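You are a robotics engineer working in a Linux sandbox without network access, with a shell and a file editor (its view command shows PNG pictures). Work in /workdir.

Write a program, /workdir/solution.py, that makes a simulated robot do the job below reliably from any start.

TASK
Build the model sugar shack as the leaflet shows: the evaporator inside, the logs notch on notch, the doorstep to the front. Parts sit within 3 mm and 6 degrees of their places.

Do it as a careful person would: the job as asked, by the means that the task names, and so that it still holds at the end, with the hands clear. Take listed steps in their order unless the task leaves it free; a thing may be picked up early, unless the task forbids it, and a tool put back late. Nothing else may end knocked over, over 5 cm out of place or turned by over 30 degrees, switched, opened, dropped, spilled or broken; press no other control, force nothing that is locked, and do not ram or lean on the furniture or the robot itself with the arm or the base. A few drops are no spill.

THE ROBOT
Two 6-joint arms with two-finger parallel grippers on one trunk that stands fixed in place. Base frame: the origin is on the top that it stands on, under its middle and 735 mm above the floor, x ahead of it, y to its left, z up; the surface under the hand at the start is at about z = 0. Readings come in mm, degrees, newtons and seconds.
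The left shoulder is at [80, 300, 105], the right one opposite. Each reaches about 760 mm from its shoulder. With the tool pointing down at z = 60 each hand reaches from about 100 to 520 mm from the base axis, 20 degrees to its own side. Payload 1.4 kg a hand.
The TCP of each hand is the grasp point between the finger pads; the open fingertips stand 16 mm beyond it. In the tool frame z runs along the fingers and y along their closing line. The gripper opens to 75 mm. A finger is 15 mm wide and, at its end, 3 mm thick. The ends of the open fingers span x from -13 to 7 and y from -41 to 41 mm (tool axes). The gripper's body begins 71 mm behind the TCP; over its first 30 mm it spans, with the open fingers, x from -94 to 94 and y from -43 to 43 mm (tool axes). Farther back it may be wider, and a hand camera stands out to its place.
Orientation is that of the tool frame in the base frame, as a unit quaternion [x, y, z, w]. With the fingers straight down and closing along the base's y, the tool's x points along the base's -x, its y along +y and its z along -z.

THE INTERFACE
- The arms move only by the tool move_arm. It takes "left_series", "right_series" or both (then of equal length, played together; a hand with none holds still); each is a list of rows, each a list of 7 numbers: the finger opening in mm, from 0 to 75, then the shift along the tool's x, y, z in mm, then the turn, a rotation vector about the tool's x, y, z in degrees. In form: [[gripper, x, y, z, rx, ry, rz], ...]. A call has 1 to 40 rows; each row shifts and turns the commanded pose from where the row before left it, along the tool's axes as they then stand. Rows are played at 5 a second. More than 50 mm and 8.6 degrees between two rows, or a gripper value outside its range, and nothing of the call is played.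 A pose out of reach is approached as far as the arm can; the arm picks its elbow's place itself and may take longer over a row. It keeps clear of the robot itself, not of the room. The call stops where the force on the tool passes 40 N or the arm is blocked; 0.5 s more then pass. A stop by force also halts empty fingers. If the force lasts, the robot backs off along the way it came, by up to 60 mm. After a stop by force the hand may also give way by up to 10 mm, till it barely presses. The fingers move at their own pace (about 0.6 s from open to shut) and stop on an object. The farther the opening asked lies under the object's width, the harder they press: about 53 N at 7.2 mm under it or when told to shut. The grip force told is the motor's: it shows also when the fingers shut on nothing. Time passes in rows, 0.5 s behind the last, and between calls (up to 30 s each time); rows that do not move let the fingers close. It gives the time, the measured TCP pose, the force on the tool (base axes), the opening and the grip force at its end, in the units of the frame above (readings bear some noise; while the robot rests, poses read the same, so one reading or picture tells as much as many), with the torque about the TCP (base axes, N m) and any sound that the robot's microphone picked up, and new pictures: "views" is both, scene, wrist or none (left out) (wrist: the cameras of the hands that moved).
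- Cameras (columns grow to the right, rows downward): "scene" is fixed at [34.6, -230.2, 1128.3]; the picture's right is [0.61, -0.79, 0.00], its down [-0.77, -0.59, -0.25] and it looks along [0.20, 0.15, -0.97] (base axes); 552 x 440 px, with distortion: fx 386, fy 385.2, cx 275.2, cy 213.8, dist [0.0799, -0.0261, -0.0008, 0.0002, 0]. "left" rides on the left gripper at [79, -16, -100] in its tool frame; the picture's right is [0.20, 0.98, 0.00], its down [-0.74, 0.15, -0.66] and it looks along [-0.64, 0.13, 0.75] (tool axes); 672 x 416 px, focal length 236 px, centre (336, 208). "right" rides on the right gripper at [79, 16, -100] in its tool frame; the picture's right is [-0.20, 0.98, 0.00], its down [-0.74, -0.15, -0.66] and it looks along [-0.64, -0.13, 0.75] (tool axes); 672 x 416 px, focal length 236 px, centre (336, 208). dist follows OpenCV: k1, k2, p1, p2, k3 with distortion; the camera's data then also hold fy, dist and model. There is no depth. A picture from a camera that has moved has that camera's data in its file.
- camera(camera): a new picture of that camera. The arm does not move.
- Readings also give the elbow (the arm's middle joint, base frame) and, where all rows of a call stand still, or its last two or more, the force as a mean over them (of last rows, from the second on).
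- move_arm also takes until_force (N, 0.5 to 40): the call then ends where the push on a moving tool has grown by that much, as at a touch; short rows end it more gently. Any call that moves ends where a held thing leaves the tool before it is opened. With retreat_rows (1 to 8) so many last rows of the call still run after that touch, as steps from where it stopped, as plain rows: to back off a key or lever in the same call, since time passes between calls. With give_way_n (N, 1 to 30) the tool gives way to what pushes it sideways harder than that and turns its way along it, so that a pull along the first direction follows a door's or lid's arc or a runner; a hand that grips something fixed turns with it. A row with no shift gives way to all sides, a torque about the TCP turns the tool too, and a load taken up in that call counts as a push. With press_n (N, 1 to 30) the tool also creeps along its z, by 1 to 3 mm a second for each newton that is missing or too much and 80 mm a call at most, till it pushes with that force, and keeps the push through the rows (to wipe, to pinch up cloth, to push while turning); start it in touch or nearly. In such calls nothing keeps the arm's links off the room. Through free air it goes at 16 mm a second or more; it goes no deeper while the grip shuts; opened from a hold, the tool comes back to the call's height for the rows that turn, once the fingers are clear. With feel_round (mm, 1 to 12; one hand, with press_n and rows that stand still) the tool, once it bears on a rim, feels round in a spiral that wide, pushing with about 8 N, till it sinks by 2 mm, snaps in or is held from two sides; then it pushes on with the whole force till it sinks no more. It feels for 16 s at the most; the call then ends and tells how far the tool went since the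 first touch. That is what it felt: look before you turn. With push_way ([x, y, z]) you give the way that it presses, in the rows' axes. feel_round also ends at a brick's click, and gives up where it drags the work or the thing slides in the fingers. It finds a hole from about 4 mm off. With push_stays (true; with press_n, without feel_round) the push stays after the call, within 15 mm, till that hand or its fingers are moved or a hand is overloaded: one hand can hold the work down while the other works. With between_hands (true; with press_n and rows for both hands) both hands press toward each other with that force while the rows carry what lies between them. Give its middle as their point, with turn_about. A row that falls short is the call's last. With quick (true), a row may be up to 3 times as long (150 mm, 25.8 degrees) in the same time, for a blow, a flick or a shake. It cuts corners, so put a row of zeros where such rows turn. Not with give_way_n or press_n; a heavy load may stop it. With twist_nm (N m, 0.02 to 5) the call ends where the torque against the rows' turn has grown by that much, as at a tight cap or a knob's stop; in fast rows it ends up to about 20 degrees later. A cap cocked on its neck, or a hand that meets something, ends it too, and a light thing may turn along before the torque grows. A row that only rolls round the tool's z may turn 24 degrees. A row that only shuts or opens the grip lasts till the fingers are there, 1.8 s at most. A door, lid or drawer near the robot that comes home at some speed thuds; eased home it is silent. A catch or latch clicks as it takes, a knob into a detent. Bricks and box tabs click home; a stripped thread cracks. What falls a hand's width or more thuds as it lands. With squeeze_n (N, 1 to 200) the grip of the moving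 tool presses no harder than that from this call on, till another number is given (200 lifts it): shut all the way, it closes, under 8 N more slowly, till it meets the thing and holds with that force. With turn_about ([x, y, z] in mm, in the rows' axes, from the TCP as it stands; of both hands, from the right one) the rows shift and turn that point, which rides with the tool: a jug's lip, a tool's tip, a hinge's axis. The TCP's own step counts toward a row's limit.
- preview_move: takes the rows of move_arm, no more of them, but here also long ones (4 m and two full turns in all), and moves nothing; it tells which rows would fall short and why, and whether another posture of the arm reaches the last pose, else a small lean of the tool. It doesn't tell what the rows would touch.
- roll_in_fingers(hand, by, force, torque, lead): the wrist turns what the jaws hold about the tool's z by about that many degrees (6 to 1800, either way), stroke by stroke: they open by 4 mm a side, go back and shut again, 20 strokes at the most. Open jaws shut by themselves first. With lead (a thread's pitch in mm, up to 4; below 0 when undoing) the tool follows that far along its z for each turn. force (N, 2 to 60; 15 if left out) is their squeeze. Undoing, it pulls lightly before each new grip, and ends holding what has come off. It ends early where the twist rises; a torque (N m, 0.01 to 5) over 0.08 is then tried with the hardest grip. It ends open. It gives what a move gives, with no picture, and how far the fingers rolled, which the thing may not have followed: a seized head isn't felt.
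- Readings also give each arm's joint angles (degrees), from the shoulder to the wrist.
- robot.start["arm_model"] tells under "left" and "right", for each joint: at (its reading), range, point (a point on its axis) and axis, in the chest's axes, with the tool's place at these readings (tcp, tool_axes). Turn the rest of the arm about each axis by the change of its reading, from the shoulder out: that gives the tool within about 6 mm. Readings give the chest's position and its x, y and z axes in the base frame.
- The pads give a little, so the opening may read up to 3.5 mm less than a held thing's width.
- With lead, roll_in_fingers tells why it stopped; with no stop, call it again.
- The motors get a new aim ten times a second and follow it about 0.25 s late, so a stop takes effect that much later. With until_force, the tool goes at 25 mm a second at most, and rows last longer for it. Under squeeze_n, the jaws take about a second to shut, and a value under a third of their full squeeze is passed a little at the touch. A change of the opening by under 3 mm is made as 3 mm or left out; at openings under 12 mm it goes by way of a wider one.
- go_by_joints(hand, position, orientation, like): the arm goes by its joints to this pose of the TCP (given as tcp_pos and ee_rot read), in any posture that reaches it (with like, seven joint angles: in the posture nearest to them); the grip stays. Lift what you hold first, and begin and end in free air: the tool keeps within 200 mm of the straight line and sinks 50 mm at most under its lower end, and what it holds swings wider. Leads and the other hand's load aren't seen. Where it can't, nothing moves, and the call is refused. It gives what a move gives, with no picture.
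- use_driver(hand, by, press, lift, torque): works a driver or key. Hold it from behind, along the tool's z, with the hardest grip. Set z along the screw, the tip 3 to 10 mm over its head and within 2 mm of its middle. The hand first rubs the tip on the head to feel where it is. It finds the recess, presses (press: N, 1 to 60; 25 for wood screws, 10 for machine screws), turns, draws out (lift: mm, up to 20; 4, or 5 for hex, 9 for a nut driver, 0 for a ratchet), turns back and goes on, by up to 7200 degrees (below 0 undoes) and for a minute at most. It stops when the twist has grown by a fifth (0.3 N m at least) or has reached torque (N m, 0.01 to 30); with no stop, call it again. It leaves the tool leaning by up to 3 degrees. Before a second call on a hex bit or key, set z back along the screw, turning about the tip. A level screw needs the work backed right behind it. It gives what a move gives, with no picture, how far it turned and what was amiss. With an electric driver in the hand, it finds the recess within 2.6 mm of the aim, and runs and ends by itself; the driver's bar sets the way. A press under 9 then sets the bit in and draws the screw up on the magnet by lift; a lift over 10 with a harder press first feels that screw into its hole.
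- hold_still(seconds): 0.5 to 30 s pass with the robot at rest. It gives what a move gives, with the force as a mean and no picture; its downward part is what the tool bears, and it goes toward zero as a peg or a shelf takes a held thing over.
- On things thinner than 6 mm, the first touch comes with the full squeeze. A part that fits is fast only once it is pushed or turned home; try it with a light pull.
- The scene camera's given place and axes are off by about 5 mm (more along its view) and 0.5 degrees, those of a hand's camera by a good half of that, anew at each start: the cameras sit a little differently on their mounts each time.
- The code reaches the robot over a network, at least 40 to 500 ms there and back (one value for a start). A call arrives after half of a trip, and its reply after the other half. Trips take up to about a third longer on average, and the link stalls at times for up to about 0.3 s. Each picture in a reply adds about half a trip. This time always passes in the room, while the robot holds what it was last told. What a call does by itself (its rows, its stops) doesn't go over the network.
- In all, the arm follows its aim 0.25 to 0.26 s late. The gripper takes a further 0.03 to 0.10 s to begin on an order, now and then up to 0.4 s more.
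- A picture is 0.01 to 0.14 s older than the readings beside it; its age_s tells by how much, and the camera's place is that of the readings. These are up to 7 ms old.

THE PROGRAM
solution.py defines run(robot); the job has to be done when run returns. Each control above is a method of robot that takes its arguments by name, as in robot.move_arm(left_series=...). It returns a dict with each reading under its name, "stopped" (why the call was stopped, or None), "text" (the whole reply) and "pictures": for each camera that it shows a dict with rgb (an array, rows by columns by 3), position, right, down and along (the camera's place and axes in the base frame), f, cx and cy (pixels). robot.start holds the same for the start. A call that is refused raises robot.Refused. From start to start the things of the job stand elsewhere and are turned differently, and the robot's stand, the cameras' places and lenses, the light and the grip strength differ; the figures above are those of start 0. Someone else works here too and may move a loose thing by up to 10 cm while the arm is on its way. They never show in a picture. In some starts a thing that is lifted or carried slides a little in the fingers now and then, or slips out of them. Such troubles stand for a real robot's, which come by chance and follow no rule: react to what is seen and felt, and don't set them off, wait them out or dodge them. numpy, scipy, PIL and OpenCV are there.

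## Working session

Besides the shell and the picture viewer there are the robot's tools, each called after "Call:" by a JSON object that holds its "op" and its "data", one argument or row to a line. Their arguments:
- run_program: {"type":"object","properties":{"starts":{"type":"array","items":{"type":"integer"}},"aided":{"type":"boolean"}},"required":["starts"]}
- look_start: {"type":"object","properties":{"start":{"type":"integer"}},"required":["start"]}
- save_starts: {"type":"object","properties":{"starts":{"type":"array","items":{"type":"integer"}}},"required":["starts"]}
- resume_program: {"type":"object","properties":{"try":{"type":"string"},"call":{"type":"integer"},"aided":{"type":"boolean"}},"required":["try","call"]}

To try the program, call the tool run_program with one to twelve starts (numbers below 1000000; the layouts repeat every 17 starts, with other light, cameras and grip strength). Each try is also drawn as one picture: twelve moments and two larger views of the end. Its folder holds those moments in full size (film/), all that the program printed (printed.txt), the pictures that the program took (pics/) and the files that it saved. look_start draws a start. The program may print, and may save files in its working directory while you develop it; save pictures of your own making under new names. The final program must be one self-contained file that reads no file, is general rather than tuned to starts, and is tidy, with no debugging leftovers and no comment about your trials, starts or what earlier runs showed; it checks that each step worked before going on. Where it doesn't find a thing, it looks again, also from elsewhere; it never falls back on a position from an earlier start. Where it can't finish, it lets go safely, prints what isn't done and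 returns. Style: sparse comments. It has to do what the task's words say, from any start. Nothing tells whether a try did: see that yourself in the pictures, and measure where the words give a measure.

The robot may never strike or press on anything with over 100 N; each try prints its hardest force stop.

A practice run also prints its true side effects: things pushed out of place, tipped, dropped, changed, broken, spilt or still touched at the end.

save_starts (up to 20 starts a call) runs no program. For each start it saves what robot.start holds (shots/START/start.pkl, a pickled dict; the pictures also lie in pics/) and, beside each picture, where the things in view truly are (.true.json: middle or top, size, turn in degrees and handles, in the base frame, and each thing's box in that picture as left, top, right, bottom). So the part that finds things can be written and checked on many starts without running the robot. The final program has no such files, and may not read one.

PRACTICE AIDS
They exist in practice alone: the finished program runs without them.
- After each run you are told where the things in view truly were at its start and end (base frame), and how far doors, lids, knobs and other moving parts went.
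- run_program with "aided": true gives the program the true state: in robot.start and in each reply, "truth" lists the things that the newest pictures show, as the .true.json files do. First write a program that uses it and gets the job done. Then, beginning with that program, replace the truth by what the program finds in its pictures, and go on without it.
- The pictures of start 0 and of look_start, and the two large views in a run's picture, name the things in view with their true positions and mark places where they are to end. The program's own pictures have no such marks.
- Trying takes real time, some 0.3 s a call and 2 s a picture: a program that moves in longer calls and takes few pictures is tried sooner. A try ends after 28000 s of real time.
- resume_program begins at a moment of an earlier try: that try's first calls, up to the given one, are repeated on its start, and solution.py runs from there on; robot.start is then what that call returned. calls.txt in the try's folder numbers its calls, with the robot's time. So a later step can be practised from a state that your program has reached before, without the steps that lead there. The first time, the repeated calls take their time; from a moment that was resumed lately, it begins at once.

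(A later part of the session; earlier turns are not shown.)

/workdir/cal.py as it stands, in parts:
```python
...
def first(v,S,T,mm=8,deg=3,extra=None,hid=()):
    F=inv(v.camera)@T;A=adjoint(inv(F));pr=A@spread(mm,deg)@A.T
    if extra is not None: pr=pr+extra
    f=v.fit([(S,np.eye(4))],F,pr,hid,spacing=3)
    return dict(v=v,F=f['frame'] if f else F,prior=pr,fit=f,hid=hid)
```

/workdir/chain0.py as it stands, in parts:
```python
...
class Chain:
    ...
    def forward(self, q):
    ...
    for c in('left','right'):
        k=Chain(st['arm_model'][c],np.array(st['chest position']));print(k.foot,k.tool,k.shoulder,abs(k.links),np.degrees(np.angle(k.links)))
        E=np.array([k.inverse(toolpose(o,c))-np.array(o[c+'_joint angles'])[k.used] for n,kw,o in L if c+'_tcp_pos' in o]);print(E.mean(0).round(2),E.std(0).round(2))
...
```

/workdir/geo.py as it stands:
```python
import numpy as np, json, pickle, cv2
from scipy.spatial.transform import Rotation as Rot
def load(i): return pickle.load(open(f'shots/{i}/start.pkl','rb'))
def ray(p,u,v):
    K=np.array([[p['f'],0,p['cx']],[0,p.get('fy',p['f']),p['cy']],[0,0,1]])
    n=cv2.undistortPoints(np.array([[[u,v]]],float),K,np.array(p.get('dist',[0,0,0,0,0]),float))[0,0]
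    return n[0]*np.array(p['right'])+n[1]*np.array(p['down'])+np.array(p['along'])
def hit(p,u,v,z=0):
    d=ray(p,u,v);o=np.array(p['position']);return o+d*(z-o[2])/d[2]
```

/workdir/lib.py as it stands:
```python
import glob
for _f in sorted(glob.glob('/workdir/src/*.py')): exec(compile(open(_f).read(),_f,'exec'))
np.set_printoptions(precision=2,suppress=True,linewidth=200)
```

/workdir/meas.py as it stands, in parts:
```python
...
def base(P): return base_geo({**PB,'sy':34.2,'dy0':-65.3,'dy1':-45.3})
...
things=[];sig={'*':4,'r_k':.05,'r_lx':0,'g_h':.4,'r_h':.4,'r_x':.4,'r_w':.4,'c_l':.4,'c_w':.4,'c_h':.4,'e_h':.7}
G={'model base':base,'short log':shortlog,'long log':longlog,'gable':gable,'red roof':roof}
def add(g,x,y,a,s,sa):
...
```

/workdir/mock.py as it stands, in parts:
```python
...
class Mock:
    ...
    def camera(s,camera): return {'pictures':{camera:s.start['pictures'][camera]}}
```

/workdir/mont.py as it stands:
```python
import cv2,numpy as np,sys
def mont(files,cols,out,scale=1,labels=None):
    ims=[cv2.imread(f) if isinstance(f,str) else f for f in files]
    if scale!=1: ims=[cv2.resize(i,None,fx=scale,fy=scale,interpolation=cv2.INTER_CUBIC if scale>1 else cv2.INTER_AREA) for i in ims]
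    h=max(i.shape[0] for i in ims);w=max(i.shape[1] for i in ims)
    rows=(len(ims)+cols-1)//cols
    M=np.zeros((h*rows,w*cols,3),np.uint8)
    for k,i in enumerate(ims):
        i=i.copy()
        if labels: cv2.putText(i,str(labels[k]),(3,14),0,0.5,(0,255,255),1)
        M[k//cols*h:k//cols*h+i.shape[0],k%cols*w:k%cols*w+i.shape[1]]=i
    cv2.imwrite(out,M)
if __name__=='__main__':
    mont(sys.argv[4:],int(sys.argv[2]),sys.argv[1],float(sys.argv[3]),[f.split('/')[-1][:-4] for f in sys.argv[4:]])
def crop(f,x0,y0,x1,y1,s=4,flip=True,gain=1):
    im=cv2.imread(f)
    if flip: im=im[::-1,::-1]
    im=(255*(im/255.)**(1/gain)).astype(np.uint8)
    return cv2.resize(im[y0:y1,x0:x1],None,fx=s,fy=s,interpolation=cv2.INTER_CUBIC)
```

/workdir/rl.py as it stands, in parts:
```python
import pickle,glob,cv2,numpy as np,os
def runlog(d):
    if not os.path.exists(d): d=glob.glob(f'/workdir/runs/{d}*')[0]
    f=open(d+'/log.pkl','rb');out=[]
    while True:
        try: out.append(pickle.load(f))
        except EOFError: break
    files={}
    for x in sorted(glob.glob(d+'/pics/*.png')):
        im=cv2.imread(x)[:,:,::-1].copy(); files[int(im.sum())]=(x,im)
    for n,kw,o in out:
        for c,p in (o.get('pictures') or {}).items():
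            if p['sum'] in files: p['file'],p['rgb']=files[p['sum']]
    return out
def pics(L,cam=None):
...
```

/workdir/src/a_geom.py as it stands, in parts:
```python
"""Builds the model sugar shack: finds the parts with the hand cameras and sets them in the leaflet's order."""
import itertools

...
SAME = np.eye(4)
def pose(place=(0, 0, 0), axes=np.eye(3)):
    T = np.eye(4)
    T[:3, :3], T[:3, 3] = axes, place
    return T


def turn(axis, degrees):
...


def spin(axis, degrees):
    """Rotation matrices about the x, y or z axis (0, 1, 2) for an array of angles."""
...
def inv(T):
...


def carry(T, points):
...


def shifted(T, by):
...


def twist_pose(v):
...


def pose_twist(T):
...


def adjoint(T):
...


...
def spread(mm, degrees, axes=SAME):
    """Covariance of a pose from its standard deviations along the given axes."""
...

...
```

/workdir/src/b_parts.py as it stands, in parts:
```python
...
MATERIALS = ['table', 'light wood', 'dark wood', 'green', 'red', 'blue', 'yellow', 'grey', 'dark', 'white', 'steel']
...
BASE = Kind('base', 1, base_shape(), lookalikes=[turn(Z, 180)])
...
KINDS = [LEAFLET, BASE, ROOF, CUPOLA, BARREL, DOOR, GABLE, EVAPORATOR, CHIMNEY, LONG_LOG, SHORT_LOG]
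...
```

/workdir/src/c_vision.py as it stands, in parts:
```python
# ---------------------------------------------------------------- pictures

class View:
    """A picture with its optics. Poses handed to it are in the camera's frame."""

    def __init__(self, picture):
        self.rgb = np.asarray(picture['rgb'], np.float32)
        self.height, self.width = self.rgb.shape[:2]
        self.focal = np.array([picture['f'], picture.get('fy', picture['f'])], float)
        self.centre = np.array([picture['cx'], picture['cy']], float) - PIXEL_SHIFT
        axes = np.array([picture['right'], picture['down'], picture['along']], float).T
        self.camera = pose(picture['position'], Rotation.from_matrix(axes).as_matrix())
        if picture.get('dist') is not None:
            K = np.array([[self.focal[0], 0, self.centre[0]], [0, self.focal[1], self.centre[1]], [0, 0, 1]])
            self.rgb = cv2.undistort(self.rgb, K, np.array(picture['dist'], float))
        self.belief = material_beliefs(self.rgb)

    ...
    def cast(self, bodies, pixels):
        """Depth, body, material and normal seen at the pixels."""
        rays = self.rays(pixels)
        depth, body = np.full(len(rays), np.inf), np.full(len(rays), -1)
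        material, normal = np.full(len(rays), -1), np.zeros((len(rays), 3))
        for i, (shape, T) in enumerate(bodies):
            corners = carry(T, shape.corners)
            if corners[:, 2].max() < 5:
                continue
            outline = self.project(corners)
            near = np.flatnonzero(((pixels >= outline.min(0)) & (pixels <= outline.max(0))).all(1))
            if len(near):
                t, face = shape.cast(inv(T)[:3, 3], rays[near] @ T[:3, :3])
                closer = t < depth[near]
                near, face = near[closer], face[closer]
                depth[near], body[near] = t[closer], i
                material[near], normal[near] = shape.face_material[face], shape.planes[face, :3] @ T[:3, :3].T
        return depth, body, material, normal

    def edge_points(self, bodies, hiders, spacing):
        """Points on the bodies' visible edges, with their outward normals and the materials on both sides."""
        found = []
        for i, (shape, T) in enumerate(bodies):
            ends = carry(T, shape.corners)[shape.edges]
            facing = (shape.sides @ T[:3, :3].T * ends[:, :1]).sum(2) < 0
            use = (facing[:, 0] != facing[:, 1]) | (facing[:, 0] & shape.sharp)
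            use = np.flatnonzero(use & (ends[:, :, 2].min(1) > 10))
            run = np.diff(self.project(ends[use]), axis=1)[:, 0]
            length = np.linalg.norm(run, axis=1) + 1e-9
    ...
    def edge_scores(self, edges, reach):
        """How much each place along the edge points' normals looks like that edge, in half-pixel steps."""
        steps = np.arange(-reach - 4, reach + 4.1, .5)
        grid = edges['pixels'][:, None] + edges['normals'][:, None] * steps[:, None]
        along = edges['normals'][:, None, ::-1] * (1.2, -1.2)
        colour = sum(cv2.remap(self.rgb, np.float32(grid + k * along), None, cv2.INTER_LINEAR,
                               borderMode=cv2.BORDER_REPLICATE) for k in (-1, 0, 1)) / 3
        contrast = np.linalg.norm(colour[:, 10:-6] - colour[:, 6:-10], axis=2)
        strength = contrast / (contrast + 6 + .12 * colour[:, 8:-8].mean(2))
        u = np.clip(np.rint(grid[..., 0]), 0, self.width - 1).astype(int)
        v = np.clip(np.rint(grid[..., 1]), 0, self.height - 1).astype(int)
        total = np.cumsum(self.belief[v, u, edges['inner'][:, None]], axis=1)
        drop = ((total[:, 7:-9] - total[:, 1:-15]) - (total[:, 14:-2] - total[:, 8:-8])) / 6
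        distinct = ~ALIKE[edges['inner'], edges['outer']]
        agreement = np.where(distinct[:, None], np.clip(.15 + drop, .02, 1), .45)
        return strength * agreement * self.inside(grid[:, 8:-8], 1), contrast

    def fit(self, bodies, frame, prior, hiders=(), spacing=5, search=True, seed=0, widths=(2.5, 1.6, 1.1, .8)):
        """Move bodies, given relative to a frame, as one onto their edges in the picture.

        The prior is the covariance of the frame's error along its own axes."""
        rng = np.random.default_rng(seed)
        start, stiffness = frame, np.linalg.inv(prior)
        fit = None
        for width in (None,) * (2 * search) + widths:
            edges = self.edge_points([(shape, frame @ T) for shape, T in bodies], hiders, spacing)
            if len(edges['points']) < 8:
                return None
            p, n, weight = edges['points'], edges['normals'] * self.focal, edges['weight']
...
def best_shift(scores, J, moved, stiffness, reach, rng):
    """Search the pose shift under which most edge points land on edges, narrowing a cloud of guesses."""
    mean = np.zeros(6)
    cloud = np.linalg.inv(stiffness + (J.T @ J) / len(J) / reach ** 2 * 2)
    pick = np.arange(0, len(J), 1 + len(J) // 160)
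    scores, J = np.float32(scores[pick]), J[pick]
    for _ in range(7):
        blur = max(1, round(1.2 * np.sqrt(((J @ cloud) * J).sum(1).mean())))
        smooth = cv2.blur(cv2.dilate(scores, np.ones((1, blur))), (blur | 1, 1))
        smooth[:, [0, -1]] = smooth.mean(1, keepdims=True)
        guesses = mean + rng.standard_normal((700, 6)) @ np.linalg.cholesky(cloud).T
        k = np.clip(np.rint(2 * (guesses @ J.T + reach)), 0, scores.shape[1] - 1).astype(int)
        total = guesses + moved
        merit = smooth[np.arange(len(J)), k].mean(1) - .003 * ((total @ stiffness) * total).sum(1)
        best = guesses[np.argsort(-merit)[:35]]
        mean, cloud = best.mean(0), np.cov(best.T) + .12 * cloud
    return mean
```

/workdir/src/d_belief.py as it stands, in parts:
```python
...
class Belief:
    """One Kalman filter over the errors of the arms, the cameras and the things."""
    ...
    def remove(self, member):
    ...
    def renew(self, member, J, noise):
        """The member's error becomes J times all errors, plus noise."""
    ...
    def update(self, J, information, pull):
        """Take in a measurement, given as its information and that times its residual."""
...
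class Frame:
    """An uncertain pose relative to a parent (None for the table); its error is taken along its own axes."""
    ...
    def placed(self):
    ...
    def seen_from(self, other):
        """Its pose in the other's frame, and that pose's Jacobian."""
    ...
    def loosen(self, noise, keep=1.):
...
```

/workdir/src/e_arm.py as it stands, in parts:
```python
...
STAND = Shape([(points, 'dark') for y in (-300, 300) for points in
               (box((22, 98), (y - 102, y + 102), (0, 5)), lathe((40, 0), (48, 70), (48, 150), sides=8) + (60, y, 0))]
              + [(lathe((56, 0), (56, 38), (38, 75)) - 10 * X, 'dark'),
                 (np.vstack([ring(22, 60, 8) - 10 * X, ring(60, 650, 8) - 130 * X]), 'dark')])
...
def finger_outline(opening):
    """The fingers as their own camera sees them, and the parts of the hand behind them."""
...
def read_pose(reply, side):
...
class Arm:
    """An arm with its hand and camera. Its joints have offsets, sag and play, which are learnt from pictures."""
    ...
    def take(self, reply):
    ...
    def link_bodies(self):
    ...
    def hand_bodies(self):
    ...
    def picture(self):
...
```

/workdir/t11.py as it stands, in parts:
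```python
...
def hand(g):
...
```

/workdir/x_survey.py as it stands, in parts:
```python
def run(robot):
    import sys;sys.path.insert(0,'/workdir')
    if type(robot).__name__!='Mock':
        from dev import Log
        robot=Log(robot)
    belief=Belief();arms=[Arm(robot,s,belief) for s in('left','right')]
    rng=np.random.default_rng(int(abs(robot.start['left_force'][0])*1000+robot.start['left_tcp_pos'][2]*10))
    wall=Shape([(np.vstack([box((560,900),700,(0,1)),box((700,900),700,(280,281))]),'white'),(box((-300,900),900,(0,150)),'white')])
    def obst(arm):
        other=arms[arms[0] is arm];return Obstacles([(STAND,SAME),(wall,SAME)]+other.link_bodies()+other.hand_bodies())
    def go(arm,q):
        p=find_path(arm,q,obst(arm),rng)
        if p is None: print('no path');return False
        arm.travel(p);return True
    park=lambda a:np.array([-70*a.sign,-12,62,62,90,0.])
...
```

View /workdir/view/f.png

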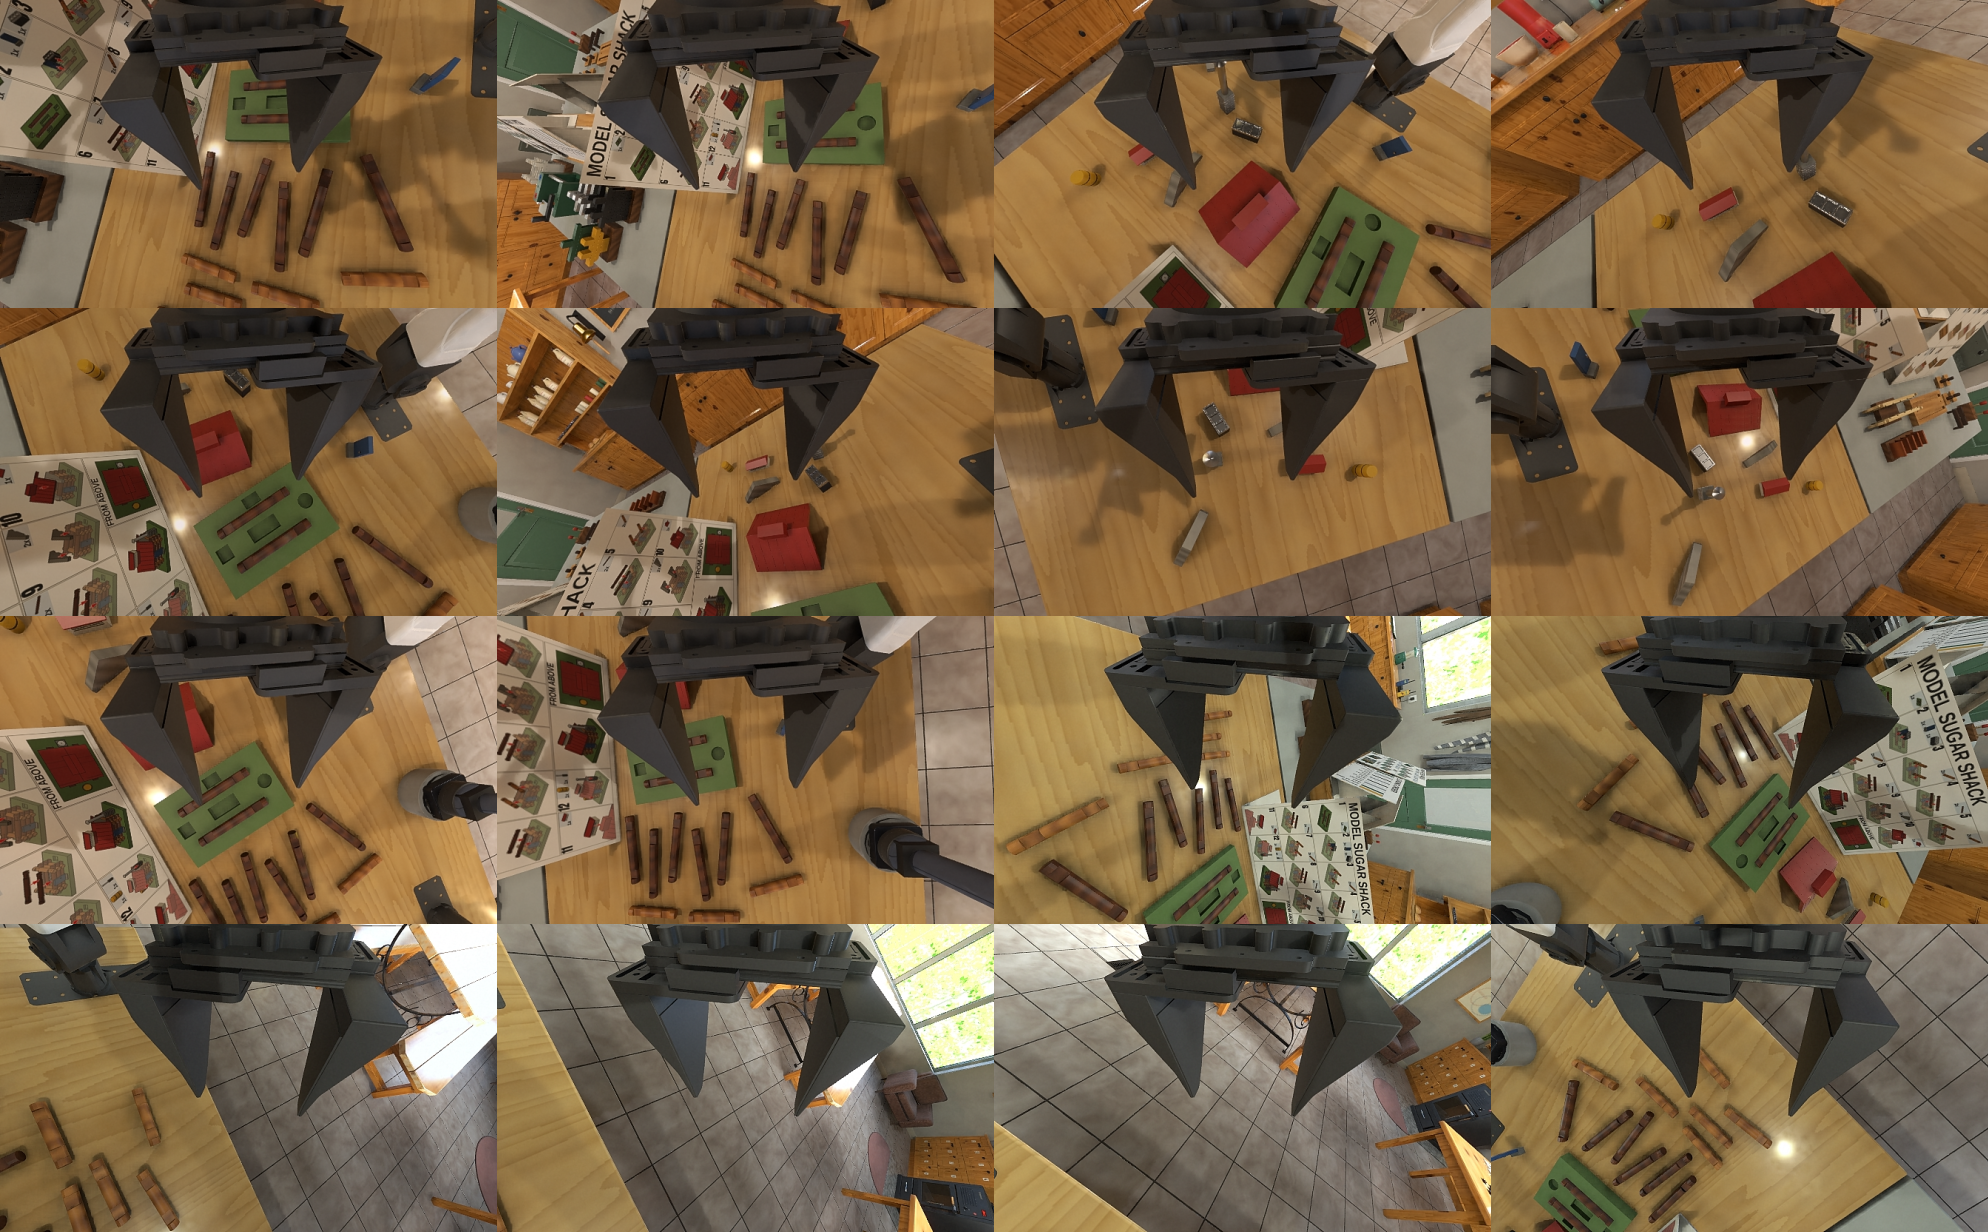

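```bash
cd /workdir && cat > src/c0_colour.py <<'E'
# ---------------------------------------------------------------- colours

# Per material, blobs of log(red / green), log(green / blue) and log(green), each less the table's:
# share, mean, standard deviations, correlations.
COLOURS = {
    'table': [(1, 0, 0, 0, .045, .1, .45, 0, 0, 0)],
    'light wood': [(1, .25, .06, -.4, .09, .16, .45, 0, 0, 0)],
    'dark wood': [(1, .25, -.3, -.8, .13, .12, .45, 0, 0, 0)],
    'green': [(1, -.55, -.1, -.2, .1, .13, .5, 0, 0, 0)],
    'red': [(1, .73, -.42, -.9, .25, .1, .5, 0, 0, 0)],
    'blue': [(1, -.62, -.97, -.7, .2, .2, .5, 0, 0, 0)],
    'yellow': [(1, .03, .73, 0, .08, .25, .4, 0, 0, 0)],
    'grey': [(1, -.15, -.28, -.3, .06, .11, .35, 0, 0, 0)],
    'dark': [(1, -.19, -.41, -1.1, .08, .1, .4, 0, 0, 0)],
    'white': [(1, -.17, -.37, .3, .05, .08, .35, 0, 0, 0)],
    'steel': [(1, -.17, -.37, -.1, .1, .2, .8, 0, 0, 0)],
}
E
cat > src/c1_vision.py <<'E'
COLOUR_LOW, COLOUR_STEP, COLOUR_BINS = np.array([-1.3, -1.7, -2.6]), np.array([.03, .05, .15]), np.array([100, 70, 28])
GREYS = np.isin(MATERIALS + [''], ['grey', 'dark', 'white', 'steel'])
ALIKE = np.eye(len(GREYS), dtype=bool) | np.outer(GREYS, GREYS)


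def colour_table():
    """Log densities of every colour bin for each material and, last, for an unknown background."""
    colours = COLOUR_LOW + (np.indices(COLOUR_BINS).reshape(3, -1).T + .5) * COLOUR_STEP
    density = np.zeros((len(colours), len(MATERIALS)))
    for i, material in enumerate(MATERIALS):
        for share, *blob in COLOURS[material]:
            ab, al, bl = blob[6:]
            covariance = np.array([[1, ab, al], [ab, 1, bl], [al, bl, 1]]) * np.outer(blob[3:6], blob[3:6])
            d = colours - blob[:3]
            square = (d @ np.linalg.inv(covariance) * d).sum(1)
            density[:, i] += share * (1 + square / 9) ** -6 / np.sqrt(np.linalg.det(covariance))
    return np.float32(np.log(np.c_[density, .8 * density[:, 0] + .2 * density.mean(1)] + .3))


COLOUR_TABLE = colour_table()


def colour_features(rgb):
    red, green, blue = np.moveaxis(np.log(rgb + 6), -1, 0)
    return np.stack([red - green, green - blue, green], -1)


# ---------------------------------------------------------------- pictures

def camera_pose(picture):
    axes = np.array([picture['right'], picture['down'], picture['along']], float).T
    return pose(picture['position'], Rotation.from_matrix(axes).as_matrix())


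class View:
    """A picture with its optics. Poses handed to it are in the camera's frame."""

    def __init__(self, picture, camera, table_colour=(.3, .55, 4.7)):
        self.rgb = np.asarray(picture['rgb'], np.float32)
        self.height, self.width = self.rgb.shape[:2]
        self.focal = np.array([picture['f'], picture.get('fy', picture['f'])], float)
        self.centre = np.array([picture['cx'], picture['cy']], float) - .5
        if picture.get('dist') is not None:
            K = np.array([[self.focal[0], 0, self.centre[0]], [0, self.focal[1], self.centre[1]], [0, 0, 1]])
            self.rgb = cv2.undistort(self.rgb, K, np.array(picture['dist'], float))
        features = colour_features(cv2.GaussianBlur(self.rgb, (0, 0), .7))
        self.table_colour = self.wood_colour(features, camera, table_colour)
        bins = np.clip((features - self.table_colour - COLOUR_LOW) / COLOUR_STEP, 0, COLOUR_BINS - 1).astype(np.int32)
        self.colour = np.ravel_multi_index(np.moveaxis(bins, -1, 0), COLOUR_BINS)

    def wood_colour(self, features, camera, before):
        """The table's colour, against which all others are taken."""
        pixels = self.grid(6)
        x, y, _ = self.on_level(camera, pixels, 0).T
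        seen = features[pixels[:, 1], pixels[:, 0]][(x > 0) & (x < 650) & (abs(y) < 650)]
        wood = seen[(seen[:, 0] > .03) & (seen[:, 0] < .6) & (seen[:, 1] > .22) & (seen[:, 1] > .9 * seen[:, 0])]
        return np.median(wood, 0) if len(wood) > 250 else np.array(before)

    def grid(self, step):
        return np.mgrid[step // 2:self.height:step, step // 2:self.width:step].reshape(2, -1)[::-1].T

    def project(self, points):
        return points[..., :2] / np.maximum(points[..., 2:], 1) * self.focal + self.centre

    def rays(self, pixels):
        return np.c_[(pixels - self.centre) / self.focal, np.ones(len(pixels))]

    def on_level(self, camera, pixels, height):
        rays = self.rays(pixels) @ camera[:3, :3].T
        return camera[:3, 3] + rays * (height - camera[2, 3]) / np.minimum(rays[:, 2:], -1e-6)

    def inside(self, pixels, margin=0):
        u, v = pixels[..., 0], pixels[..., 1]
        return (u >= margin) & (v >= margin) & (u <= self.width - 1 - margin) & (v <= self.height - 1 - margin)

    def at(self, image, pixels):
        u, v = (np.clip(pixels[..., i] + .5, 0, n - 1).astype(int) for i, n in enumerate((self.width, self.height)))
        return image[v, u]

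    def odds(self, pixels, material, other=-1):
        """Log odds that the pixels show the material rather than the other."""
        colour = self.at(self.colour, pixels)
        return np.clip(COLOUR_TABLE[colour, material] - COLOUR_TABLE[colour, other], -2, 2)

    def covered(self, bodies):
        """The picture's part that the bodies cover."""
        mask = np.zeros((self.height, self.width), np.uint8)
        for shape, T in bodies:
            for points, _ in shape.solids:
                points = carry(T, points)
                front, back = points[points[:, 2] > 8], points[points[:, 2] <= 8]
                if len(front):
                    cut = front[:, None] + (back - front[:, None]) * (front[:, None, 2:] - 8) / (
                        front[:, None, 2:] - back[:, 2:])
                    outline = np.int32(np.rint(self.project(np.vstack([front, cut.reshape(-1, 3)]))))
                    cv2.fillConvexPoly(mask, cv2.convexHull(outline), 1)
        return mask

    def bounds(self, shape, T):
        corners = carry(T, shape.corners)
        if corners[:, 2].min() < 5:
            return np.array([[0, 0], [self.width, self.height]]) - 1e4 * (corners[:, 2].max() < 5)
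        outline = self.project(corners)
        return np.array([outline.min(0), outline.max(0)])

    def near(self, bodies, others, margin=30):
        """Those of the others that may overlap the bodies in the picture."""
        own = np.vstack([self.bounds(*body) for body in bodies])
        low, high = own.min(0) - margin, own.max(0) + margin
        return [other for other in others for a, b in [self.bounds(*other)] if ((a < high) & (b > low)).all()]

    def cast(self, bodies, pixels):
        """Depth, body, material and normal seen at the pixels."""
        rays = self.rays(pixels)
        depth, body = np.full(len(rays), np.inf), np.full(len(rays), -1)
        material, normal = np.full(len(rays), -1), np.zeros((len(rays), 3))
        for i, (shape, T) in enumerate(bodies):
            low, high = self.bounds(shape, T)
            near = np.flatnonzero(((pixels >= low) & (pixels <= high)).all(1))
            if len(near):
                t, face = shape.cast(-T[:3, 3] @ T[:3, :3], rays[near] @ T[:3, :3])
                closer = t < depth[near]
                near, face = near[closer], face[closer]
                depth[near], body[near] = t[closer], i
                material[near], normal[near] = shape.face_material[face], shape.planes[face, :3] @ T[:3, :3].T
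        return depth, body, material, normal

    def appearance(self, kinds, hiders):
        """Pixels that parts (kind, pose) should show, what share of them that is, and the mean odds of their colours."""
        points = np.vstack([carry(T, kind.surface[0]) for kind, T in kinds])
        normals = np.vstack([kind.surface[1] @ T[:3, :3].T for kind, T in kinds])
        materials = np.concatenate([kind.surface[2] for kind, _ in kinds])
        area = np.maximum(-(points * normals).sum(1), 0) * self.focal.prod() / np.maximum(points[:, 2], 40) ** 3
        pixels = self.project(points)
        shown = np.flatnonzero((area > 0) & (points[:, 2] > 10) & self.inside(pixels))
        if not len(shown):
            return 0, 0, 0
        depth, body = self.cast([(kind.shape, T) for kind, T in kinds] + hiders, pixels[shown])[:2]
        bare = depth > points[shown, 2] - 1
        shown, area[shown[~bare & (body < len(kinds))]] = shown[bare], 0
        seen = area[shown].sum() + 1e-9
        return seen, seen / (area.sum() + 1e-9), area[shown] @ self.odds(pixels[shown], materials[shown]) / seen

    def edge_points(self, bodies, hiders, spacing):
        """Points on the bodies' visible edges, with their outward normals and the materials on both sides."""
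        found = []
        for i, (shape, T) in enumerate(bodies):
            ends = carry(T, shape.corners)[shape.edges]
            facing = (shape.sides @ T[:3, :3].T * ends[:, :1]).sum(2) < 0
            use = (facing[:, 0] != facing[:, 1]) | (facing[:, 0] & shape.sharp)
            use = np.flatnonzero(use & (ends[:, :, 2].min(1) > 10))
            run = np.diff(self.project(ends[use]), axis=1)[:, 0]
            length = np.linalg.norm(run, axis=1) + 1e-9
            count = np.where(length > 1.5, np.clip(np.round(length / spacing), 1, 150), 0).astype(int)
            k = np.repeat(np.arange(len(use)), count)
            share = (np.arange(len(k)) - (np.cumsum(count) - count)[k] + .5) / count[k]
            a, b = ends[use[k], 0], ends[use[k], 1]
            share = share * a[:, 2] / (share * a[:, 2] + (1 - share) * b[:, 2])
            found.append(np.c_[a + (b - a) * share[:, None], (run / length[:, None])[k, ::-1] * (1, -1),
                               np.minimum(length / np.maximum(count, 1) / spacing, 1)[k], shape.drawn[use[k]],
                               np.full(len(k), i)])
        found = np.vstack(found)
        found = found[self.inside(self.project(found[:, :3]), 3)]
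        points, normals, drawn = found[:, :3], found[:, 3:5], found[:, 6] > 0
        pixels = self.project(points)
        seen = self.cast(bodies + hiders, np.vstack([pixels - .4 * normals, pixels + .4 * normals]))
        depth, body, material, normal = (np.stack(np.split(a, 2)) for a in seen)
        miss = np.abs(depth - points[:, 2])
        own = (body == found[:, 7]) & (miss < 1 + .02 * points[:, 2])
        flip = own[1] & (~own[0] | (miss[1] < miss[0]))
        normals = np.where(flip[:, None], -normals, normals)
        inner, outer = np.where(flip, material[::-1], material)
        beyond = np.where(flip, depth[0], depth[1]) - points[:, 2]
        differs = (inner != outer) | ((normal[0] * normal[1]).sum(1) < .72) | (beyond > 2 + .02 * points[:, 2])
        keep = own.any(0) & (differs | drawn) & (beyond > -1 - .02 * points[:, 2])
        return dict(points=points[keep], pixels=pixels[keep], normals=normals[keep], weight=found[keep, 5],
                    inner=inner[keep], outer=outer[keep])

    def edge_scores(self, edges, reach):
        """How much each place along the edge points' normals looks like that edge, in half-pixel steps."""
        steps = np.arange(-reach - 4, reach + 4.1, .5)
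        grid = edges['pixels'][:, None] + edges['normals'][:, None] * steps[:, None]
        along = edges['normals'][:, None, ::-1] * (1.2, -1.2)
        colour = sum(cv2.remap(self.rgb, np.float32(grid + k * along), None, cv2.INTER_LINEAR,
                               borderMode=cv2.BORDER_REPLICATE) for k in (-1, 0, 1)) / 3
        contrast = np.linalg.norm(colour[:, 10:-6] - colour[:, 6:-10], axis=2)
        strength = contrast / (contrast + 6 + .12 * colour[:, 8:-8].mean(2))
        total = np.cumsum(self.odds(grid, edges['inner'][:, None], edges['outer'][:, None]), axis=1)
        drop = ((total[:, 7:-9] - total[:, 1:-15]) - (total[:, 14:-2] - total[:, 8:-8])) / 6 / 3.5
        agreement = np.where(ALIKE[edges['inner'], edges['outer']][:, None], .45, np.clip(.15 + drop, .02, 1))
        return strength * agreement * self.inside(grid[:, 8:-8], 1), contrast

    def fit(self, bodies, start, prior, hiders, spacing=4):
        """Move bodies, given relative to a frame, as one onto their edges in the picture.

        The prior is the covariance of the frame's error along its own axes."""
        frame, stiffness = start, np.linalg.inv(prior)
        for stage, width in enumerate((0, 0, 2.2, 1.3, .8)):
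            edges = self.edge_points([(shape, frame @ T) for shape, T in bodies], hiders, spacing)
            if len(edges['points']) < 8:
                return None
            p, n, weight = edges['points'], edges['normals'] * self.focal, edges['weight']
            pull = np.c_[n, -(n * p[:, :2]).sum(1) / p[:, 2]] / p[:, 2:] @ frame[:3, :3]
            J = np.c_[pull, np.cross(carry(inv(frame), p), pull)]
            moved = pose_twist(inv(start) @ frame)
            if not width:
                wander = np.percentile(np.sqrt(((J @ prior) * J).sum(1)), 80)
                reach = int(np.clip(2.5 * wander, 4, 8 if stage else 45))
                scores = self.edge_scores(edges, reach)[0] * weight[:, None]
                frame = frame @ twist_pose(best_shift(scores, J, moved, stiffness, reach))
                continue
            reach = int(2.5 * width + 1.5)
            scores, contrast = self.edge_scores(edges, reach)
            steps = np.arange(-reach, reach + .1, .5)
            peak = (contrast[:, 1:-1] >= contrast[:, :-2]) & (contrast[:, 1:-1] >= contrast[:, 2:])
            k = 1 + (scores[:, 1:-1] * peak * np.exp(-.5 * (steps[1:-1] / (1.5 * width)) ** 2)).argmax(1)
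            rows = np.arange(len(k))
            a, b, c = (contrast[rows, k + i] for i in (-1, 0, 1))
            offset = steps[k] + np.clip(.25 * (c - a) / np.maximum(2 * b - a - c, 1e-6), -.25, .25)
            quality = scores[rows, k] * peak[rows, k - 1]
            shift = np.zeros(6)
            for _ in range(4):
                close = np.clip(1 - ((offset - J @ shift) / (2.5 * width)) ** 2, 0, 1) ** 2
                trusted = J.T * weight * quality * close
                shift = np.linalg.solve(trusted @ J + stiffness, trusted @ offset - stiffness @ moved)
            frame = frame @ twist_pose(shift)
        matched = (np.abs(offset - J @ shift) < 1.2) & (quality > .08)
        return Fit(frame=frame, information=trusted @ J, pull=trusted @ (offset - J @ shift), edges=edges,
                   matched=matched, count=weight.sum(), match=weight @ matched / weight.sum(),
                   score=weight @ (quality * close) / weight.sum())

    def guesses(self, camera, kind, rest, free, rng):
        """Poses on the table at which the colours of the free pixels suggest this kind, best first."""
        points, normals, materials = kind.surface
        points, normals = carry(rest, points), normals @ rest[:3, :3].T
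        use = rng.permutation(np.flatnonzero(normals[:, 2] > -.5 * np.linalg.norm(normals, axis=1)))[:110]
        points, normals, materials = points[use], normals[use], materials[use]
        middle = (points.min(0) + points.max(0)) / 2
        grown = 1 + np.clip(10 / np.ptp(points, axis=0), .15, .6)
        points = np.vstack([points, middle + (points - middle) * grown]) - middle * (1, 1, 0)
        normals = np.vstack([normals, normals * grown.prod() / grown])
        back, materials = inv(camera), np.tile(materials, 2)

        def merit(guess):
            T = np.tile(SAME, (len(guess), 1, 1))
            T[:, :3, :3], T[:, :2, 3] = spin(2, guess[:, 2]), guess[:, :2]
            T = np.float32(back @ T)
            p = np.float32(carry(T, points))
            area = np.maximum(-np.einsum('gpk,gpk->gp', p, np.float32(normals) @ T[:, :3, :3].swapaxes(1, 2)), 0)
            pixels = self.project(p)
            odds = area * self.odds(pixels, materials) * self.inside(pixels) * self.at(free, pixels)
            own, wide = np.split(odds, 2, 1)
            spill = np.maximum(np.maximum(wide, 0).sum(1) - np.maximum(own, 0).sum(1), 0)
            return (own.sum(1) - spill) / (area[:, :len(use)].sum(1) + 1e-9)

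        pixels = self.grid(2)
        odds = np.max([self.odds(pixels, m) for m in np.unique(materials)], 0) * self.at(free, pixels)
        odds = np.maximum(odds, 0).reshape((self.height // 2, -1))
        radius = kind.shape.size * self.focal[0] / camera[2, 3] / 2
        blobs = cv2.GaussianBlur(odds, (0, 0), 1 + radius / 16) - .9 * cv2.blur(odds, (int(radius) + 9,) * 2)
        places = self.on_level(camera, pixels, middle[2])[:, :2]
        chance = np.maximum(blobs.ravel() - .25, 0) * in_reach(places) * (
            np.linalg.norm(places - camera[:2, 3], axis=1) < 1.8 * camera[2, 3])
        if np.count_nonzero(chance) < 6:
            return
        guess = np.c_[places[rng.choice(len(chance), 2000, p=chance / chance.sum())], rng.uniform(0, 360, 2000)]
        guess[:, :2] += rng.normal(0, kind.shape.size / 30, (2000, 2))
        merits = merit(guess)
        for _ in range(kind.count + 3):
            best = guess[merits.argmax()]
            if merits.max() < .1:
                return
            for width in (1, .5, .25):
                tries = best + np.r_[np.zeros((1, 3)), rng.normal(0, width, (120, 3))] * (
                    kind.shape.size / 12, kind.shape.size / 12, 14)
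                scores = merit(tries)
                best = tries[scores.argmax()]
            if scores.max() > .3:
                yield pose((*best[:2], 0)) @ turn(Z, best[2]) @ shifted(rest, -middle * (1, 1, 0))
            merits[np.linalg.norm(guess[:, :2] - best[:2], axis=1) < kind.shape.size / 6] = 0
            merits[merits.argmax()] *= np.linalg.norm(guess[merits.argmax(), :2] - best[:2]) > kind.shape.size / 3
            keep = np.argsort(-merits)[:300]
            guess, merits = guess[keep], np.minimum(merits[keep], merit(guess[keep]))


def in_reach(places):
    return (places[..., 0] > -90) & (np.hypot(places[..., 0] - 60, abs(places[..., 1]) - 300) < 740)


def best_shift(scores, J, moved, stiffness, reach):
    """Search the pose shift under which most edge points land on edges, narrowing a cloud of guesses."""
    rng, mean = np.random.default_rng(0), np.zeros(6)
    cloud = np.linalg.inv(stiffness + (J.T @ J) / len(J) / reach ** 2 * 2)
    pick = np.arange(0, len(J), 1 + len(J) // 160)
    scores, J = np.float32(scores[pick]), J[pick]
    for _ in range(7 if reach > 8 else 3):
        blur = max(1, round(1.2 * np.sqrt(((J @ cloud) * J).sum(1).mean())))
        smooth = cv2.blur(cv2.dilate(scores, np.ones((1, blur))), (blur | 1, 1))
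        smooth[:, [0, -1]] = smooth.mean(1, keepdims=True)
        guesses = mean + rng.standard_normal((600, 6)) @ np.linalg.cholesky(cloud).T
        k = np.clip(np.rint(2 * (guesses @ J.T + reach)), 0, scores.shape[1] - 1).astype(int)
        total = guesses + moved
        merit = smooth[np.arange(len(J)), k].mean(1) - .003 * ((total @ stiffness) * total).sum(1)
        best = guesses[np.argsort(-merit)[:30]]
        mean, cloud = best.mean(0), np.cov(best.T) + .12 * cloud
    return mean
E
rm src/c_vision.py
sed -i 's/^import itertools$/import itertools\nfrom types import SimpleNamespace as Fit/' src/a_geom.py
cat > src/g_scene.py <<'E'
# ---------------------------------------------------------------- what is where

def level_axes(T):
    """The table's axes, in the frame T."""
    return pose(axes=T[:3, :3].T)


class Thing(Frame):
    """A part that has been seen: on the table, in a hand or on the base."""

    def __init__(self, belief, kind, T):
        super().__init__(belief, None, T, spread((5, 5, .15), (.2, .2, 8), level_axes(T)))
        self.kind, self.evidence, self.closest, self.doubted = kind, 0, 0, False


class Scene:
    def __init__(self, robot):
        self.robot, self.belief, self.rng = robot, Belief(), np.random.default_rng(1)
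        self.arms = [Arm(robot, side, self.belief) for side in ('left', 'right')]
        self.overhead = Frame(self.belief, None, camera_pose(robot.start['pictures']['scene']), spread((5, 5, 8), .6))
        self.things, self.table_colours, self.outlines = [], {}, {}
        self.upset = set()

    def all_of(self, kind):
        return sorted((thing for thing in self.things if thing.kind is kind), key=lambda thing: -thing.evidence)

    def loose(self, kind):
        return [thing for thing in self.all_of(kind) if thing.parent is None]

    def missing(self):
        return [kind for kind in KINDS
                if sum(thing.evidence >= 2 and not thing.doubted for thing in self.all_of(kind)) < kind.count]

    def group(self, thing):
        """The thing and what is built on it."""
        return [thing] + [other for other in self.things if other.parent is thing]

    def forget(self, thing):
        self.things.remove(thing)
        self.belief.remove(thing)

    def bodies(self, but=()):
        return [(thing.kind.shape, thing.placed()) for thing in self.things if thing not in but]

    def view(self, picture, camera):
        view = View(picture, camera.placed(), *self.table_colours.get(camera, ()))
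        self.table_colours[camera] = [view.table_colour]
        return view

    def hand_outline(self, arm):
        width = round(arm.held_width if arm.held else arm.width)
        if width not in self.outlines:
            self.outlines[width] = finger_outline(width)
        return [(shape, inv(arm.camera.local)) for shape in self.outlines[width]]

    def hiders(self, camera, but=()):
        """All else that may be in a camera's picture, in its frame."""
        bodies, own = [(STAND, SAME)] + self.bodies(but), []
        for arm in self.arms:
            if arm.camera is camera:
                bodies += arm.link_bodies()[:1]
                own = self.hand_outline(arm)
            else:
                bodies += arm.link_bodies() + arm.hand_bodies()
        back = inv(camera.placed())
        return own + [(shape, back @ T) for shape, T in bodies]

    def calibrate(self, arm, picture):
        """Learn from the fingers how the camera sits on the hand."""
        (fingers, T), roots = self.hand_outline(arm)
        J = arm.tool.seen_from(arm.camera)[1]
        fit = self.view(picture, arm.camera).fit([(fingers, SAME)], T, J @ self.belief.P @ J.T, [roots], 3)
        if fit and fit.match > .4:
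            self.absorb(arm.tool, arm.camera, fit, spread(.15, .08))

    def absorb(self, frame, camera, fit, noise):
        T, J = frame.seen_from(camera)
        softer = np.linalg.inv(np.eye(6) + fit.information @ noise)
        pull = fit.pull + fit.information @ pose_twist(inv(T) @ fit.frame)
        self.belief.update(J, softer @ fit.information, softer @ pull)

    def learn(self, view, camera, thing, fit):
        depth = np.median(fit.edges['points'][:, 2])
        pixel, span = depth / view.focal[0], np.linalg.norm(fit.edges['points'].std(0)) * 3 + 5
        axes = inv(fit.frame) @ pose(fit.edges['points'].mean(0))
        noise = spread(np.array([.25, .25, .25 + .5 * depth / span]) * pixel, np.degrees(.5 * pixel / span), axes)
        self.absorb(thing, camera, fit, noise)

    def match(self, view, camera, thing, T=None, extra=spread(.5, .4)):
        """Fit a thing to the picture from where it is believed to be, or from T; None if it is hardly in view."""
        believed, J = thing.seen_from(camera)
        T = believed if T is None else T
        group = [(member.kind, SAME if member is thing else member.local) for member in self.group(thing)]
        hiders = view.near([(thing.kind.shape, T)], self.hiders(camera, self.group(thing)), 80)
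        area, share, colour = view.appearance([(kind, T @ local) for kind, local in group], hiders)
        if area < 60 or share < .2 and area < 1500:
            return None
        fit = view.fit([(kind.shape, local) for kind, local in group], T, J @ self.belief.P @ J.T + extra, hiders,
                       np.clip(np.sqrt(area) / 25, 2.5, 6))
        if fit:
            fit.area, fit.share, fit.colour = view.appearance([(kind, fit.frame @ local) for kind, local in group], hiders)
            fit.good = fit.match > .5 and fit.colour > .2 and fit.count > 15
        return fit

    def track(self, view, camera, thing):
        fit = self.match(view, camera, thing)
        if fit is None:
            return None
        if fit.area * fit.share > thing.closest and thing.parent is None and len(self.group(thing)) == 1:
            fit = self.best_lookalike(view, camera, thing, fit)
        if fit.good:
            self.learn(view, camera, thing, fit)
            thing.evidence, thing.doubted = min(thing.evidence + min(fit.share + .2, 1), 5), False
        elif fit.share > .5 and fit.area > 120:
            thing.evidence -= 1 if fit.colour > -.3 else 2.5
            thing.doubted = True
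        return fit

    def best_lookalike(self, view, camera, thing, fit):
        """Tell apart poses that look nearly the same; the closest look decides."""
        for change in thing.kind.lookalikes:
            other = self.match(view, camera, thing, fit.frame @ change)
            if other and other.good and other.score > fit.score:
                thing.local = thing.local @ change
                self.belief.renew(thing, adjoint(inv(change)) @ np.eye(len(self.belief.P))[thing.slot], 0)
                fit = other
        if fit.good:
            thing.closest = fit.area * fit.share
        return fit

    def discover(self, view, camera, kind):
        """Look for things of a kind in what the known ones leave of the picture."""
        unsure = [thing for thing in self.things if thing.doubted]
        free = 1 - cv2.dilate(view.covered(self.hiders(camera, unsure)), np.ones((3, 3)))
        for rest in kind.rests if kind in self.upset else kind.rests[:1]:
            for T in view.guesses(camera.placed(), kind, rest, free, self.rng):
                thing = Thing(self.belief, kind, T)
                things, self.things = self.things, [other for other in self.things if other not in unsure]
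                fit = self.match(view, camera, thing)
                if fit:
                    fit = self.best_lookalike(view, camera, thing, fit)
                self.things = things + [thing]
                if fit and fit.good and fit.match > .6 and fit.share > .45:
                    thing.loosen(spread((50, 50, 0), (0, 0, 20), level_axes(thing.local)))
                    self.learn(view, camera, thing, fit)
                    thing.evidence = fit.share
                    free[view.covered([(kind.shape, fit.frame)]) > 0] = 0
                else:
                    self.forget(thing)

    def observe(self, picture, camera, search=False):
        view = self.view(picture, camera)
        for kind in KINDS:
            for thing in self.loose(kind):
                self.track(view, camera, thing)
            if search and kind in self.missing():
                self.discover(view, camera, kind)
        for thing in [thing for thing in self.things if thing.evidence < 0]:
            self.forget(thing)
        return view
E
cat > replay.py <<'E'
from lib import *
import geo,json,os,sys,time,pickle
from rl import runlog
from mont import mont
class Fake:
    def __init__(s,start): s.start=start
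def survey(i):
    "start, list of (side, reply, command, picture)"
    st=geo.load(i);d=glob.glob(f'/workdir/runs/00[89]_start{i}')[0];out=[]
    if os.path.exists(d+'/log.pkl'):
        L=runlog(d);st=L[0][2];cmd={c:read_pose(st,c) for c in('left','right')};track={c:Arm(Fake(st),c,Belief()) for c in cmd}
        for n,kw,o in L[1:]:
            for c in cmd:
                for r in kw.get(c+'_series',[]): cmd[c]=cmd[c]@twist_pose(np.r_[r[1:4],np.radians(r[4:])])
            if n=='camera': o={**last,**o}
            last=o
            for c,p in (o.get('pictures') or {}).items(): out.append((c,o,dict(cmd),p))
        return st,out
    def pic(f):
        p=json.load(open(f[:-4]+'.json'));p['rgb']=cv2.imread(f)[:,:,::-1].copy();return p
    M={c:inv(read_pose(st,c))@camera_pose(pic(f'{d}/pics/000_{c}.png')) for c in('left','right')}
    ch={c:Chain(st['arm_model'][c],np.array(st['chest position'])) for c in M}
    for f in sorted(glob.glob(d+'/pics/*.png'))[3:]:
        c=f.split('_')[-1][:-4];p=pic(f);o=dict(st);cmd={}
        for s in M:
            T=camera_pose(p)@inv(M[s]) if s==c else ch[s].forward(np.array([-70*(1 if s=='left' else -1),-12,62,62,90,0.]))
            o[s+'_tcp_pos']=T[:3,3];o[s+'_ee_rot']=Rotation.from_matrix(T[:3,:3]).as_quat();cmd[s]=T
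        out.append((c,o,cmd,p))
    return st,out
def draw(view,fits=(),bodies=(),hiders=(),s=1,flip=True,texts=()):
    im=cv2.resize(view.rgb[:,:,::-1].astype(np.uint8),None,fx=s,fy=s,interpolation=cv2.INTER_CUBIC)
    def dot(p,c): cv2.circle(im,tuple(np.int32(((p+.5)*s-.5)*16)),int(4*s+6),c,-1,cv2.LINE_AA,4)
    for f in fits:
        for p,m in zip(f.edges['pixels'],f.matched): dot(p,((255,255,0) if f.good else (0,255,255)) if m else (255,0,255))
    if bodies:
        for p in view.edge_points(list(bodies),list(hiders),3)['pixels']: dot(p,(255,255,255))
    if flip: im=im[::-1,::-1].copy()
    for p,t in texts:
        p=(np.array(p)+.5)*s
        if flip: p=np.array(im.shape[1::-1])-p
        cv2.putText(im,t,tuple(np.int32(p)),0,.4,(255,255,255),1)
    return im
NAMES={'model base':'base','red roof':'roof','white cupola':'cupola','model chimney':'chimney'}
def yaw(T): return np.degrees(np.arctan2(T[1,0],T[0,0]))
class Spy(Scene):
    fits=None
    def match(s,view,camera,thing,*a,**k):
        f=super().match(view,camera,thing,*a,**k)
        if f and s.fits is not None: f.thing=thing;f.new=thing not in s.things;s.fits.append(f)
        return f
def play(i,keep=False,sceneFirst=False):
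    st,shots=survey(i);S=Spy(Fake(st));rec=[]
    for a in S.arms: S.calibrate(a,st['pictures'][a.side])
    if sceneFirst: shots=shots[-1:]+shots[:-1]
    for c,o,cmd,p in shots:
        for a in S.arms: a.command=cmd[a.side];a.take(o)
        arm={a.side:a for a in S.arms}.get(c)
        if arm: arm.wander()
        cam=arm.camera if arm else S.overhead;S.fits=[];t=time.time()
        v=S.observe(p,cam,True)
        rec.append(dict(c=c,view=v if keep else None,fits=S.fits,camera=cam.placed(),time=time.time()-t,hand=S.hand_outline(arm) if arm else [],robot=S.hiders(cam,S.things)))
    return S,rec
def truth(i):
    return json.load(open(f'/workdir/shots/{i}/pics/000_scene.true.json'))['things']
def report(i,S):
    err=[]
    for t in truth(i):
        k=[k for k in KINDS if k.name==NAMES.get(t['name'],t['name'])][0];L=S.all_of(k)
        if not L: continue
        b=min(L,key=lambda x:np.linalg.norm(x.placed()[:2,3]-t['centre'][:2]));T=b.placed()
        m=360 if k is BASE else 180
        err.append([*(T[:2,3]-t['centre'][:2]),(yaw(T)-t['yaw']+m/2)%m-m/2])
    err=np.array(err)
    print(i,' '.join(k.name[:4]+':'+','.join('%.0f'%t.evidence for t in S.all_of(k))+('' if len(S.all_of(k))==k.count else '!!') for k in KINDS),'err',np.median(err,0).round(1),'max',abs(err-np.median(err,0)).max(0).round(1),flush=True)
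def show(rec,ids,s=1,cols=3):
    mont([draw(r['view'],r['fits'],s=s,flip=r['c']!='scene',texts=[(f.edges['pixels'].mean(0),'%s%s %.2f %.1f'%('+'*f.new,f.thing.kind.name[:3],f.match,f.colour)) for f in r['fits']]) for r in [rec[k] for k in ids]],cols,'/workdir/view/f.png',1,list(ids))
if __name__=='__main__':
    i=int(sys.argv[1]);S,rec=play(i,True);report(i,S);print([round(r['time'],1) for r in rec])
    show(rec,[int(a) for a in sys.argv[2:]] or range(9))
E
python3 replay.py 14
```

```text
Traceback (most recent call last):
  File "/workdir/replay.py", line 78, in <module>
    i=int(sys.argv[1]);S,rec=play(i,True);report(i,S);print([round(r['time'],1) for r in rec])
                             ~~~~^^^^^^^^
  File "/workdir/replay.py", line 60, in play
    v=S.observe(p,cam,True)
  File "/workdir/src/g_scene.py", line 157, in observe
    self.discover(view, camera, kind)
    ~~~~~~~~~~~~~^^^^^^^^^^^^^^^^^^^^
  File "/workdir/src/g_scene.py", line 139, in discover
    fit = self.match(view, camera, thing)
  File "/workdir/replay.py", line 48, in match
    f=super().match(view,camera,thing,*a,**k)
  File "/workdir/src/g_scene.py", line 101, in match
    fit.area, fit.share, fit.colour = view.appearance([(kind, fit.frame @ local) for kind, local in group], hiders)
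                                      ~~~~~~~~~~~~~~~^^^^^^^^^^^^^^^^^^^^^^^^^^^^^^^^^^^^^^^^^^^^^^^^^^^^^^^^^^^^^^
  File "/workdir/src/c1_vision.py", line 140, in appearance
    shown, area[shown[~bare & (body < len(kinds))]] = shown[bare], 0
                ~~~~~^^^^^^^^^^^^^^^^^^^^^^^^^^^^^
IndexError: boolean index did not match indexed array along axis 0; size of axis is 187 but size of corresponding boolean axis is 239
```

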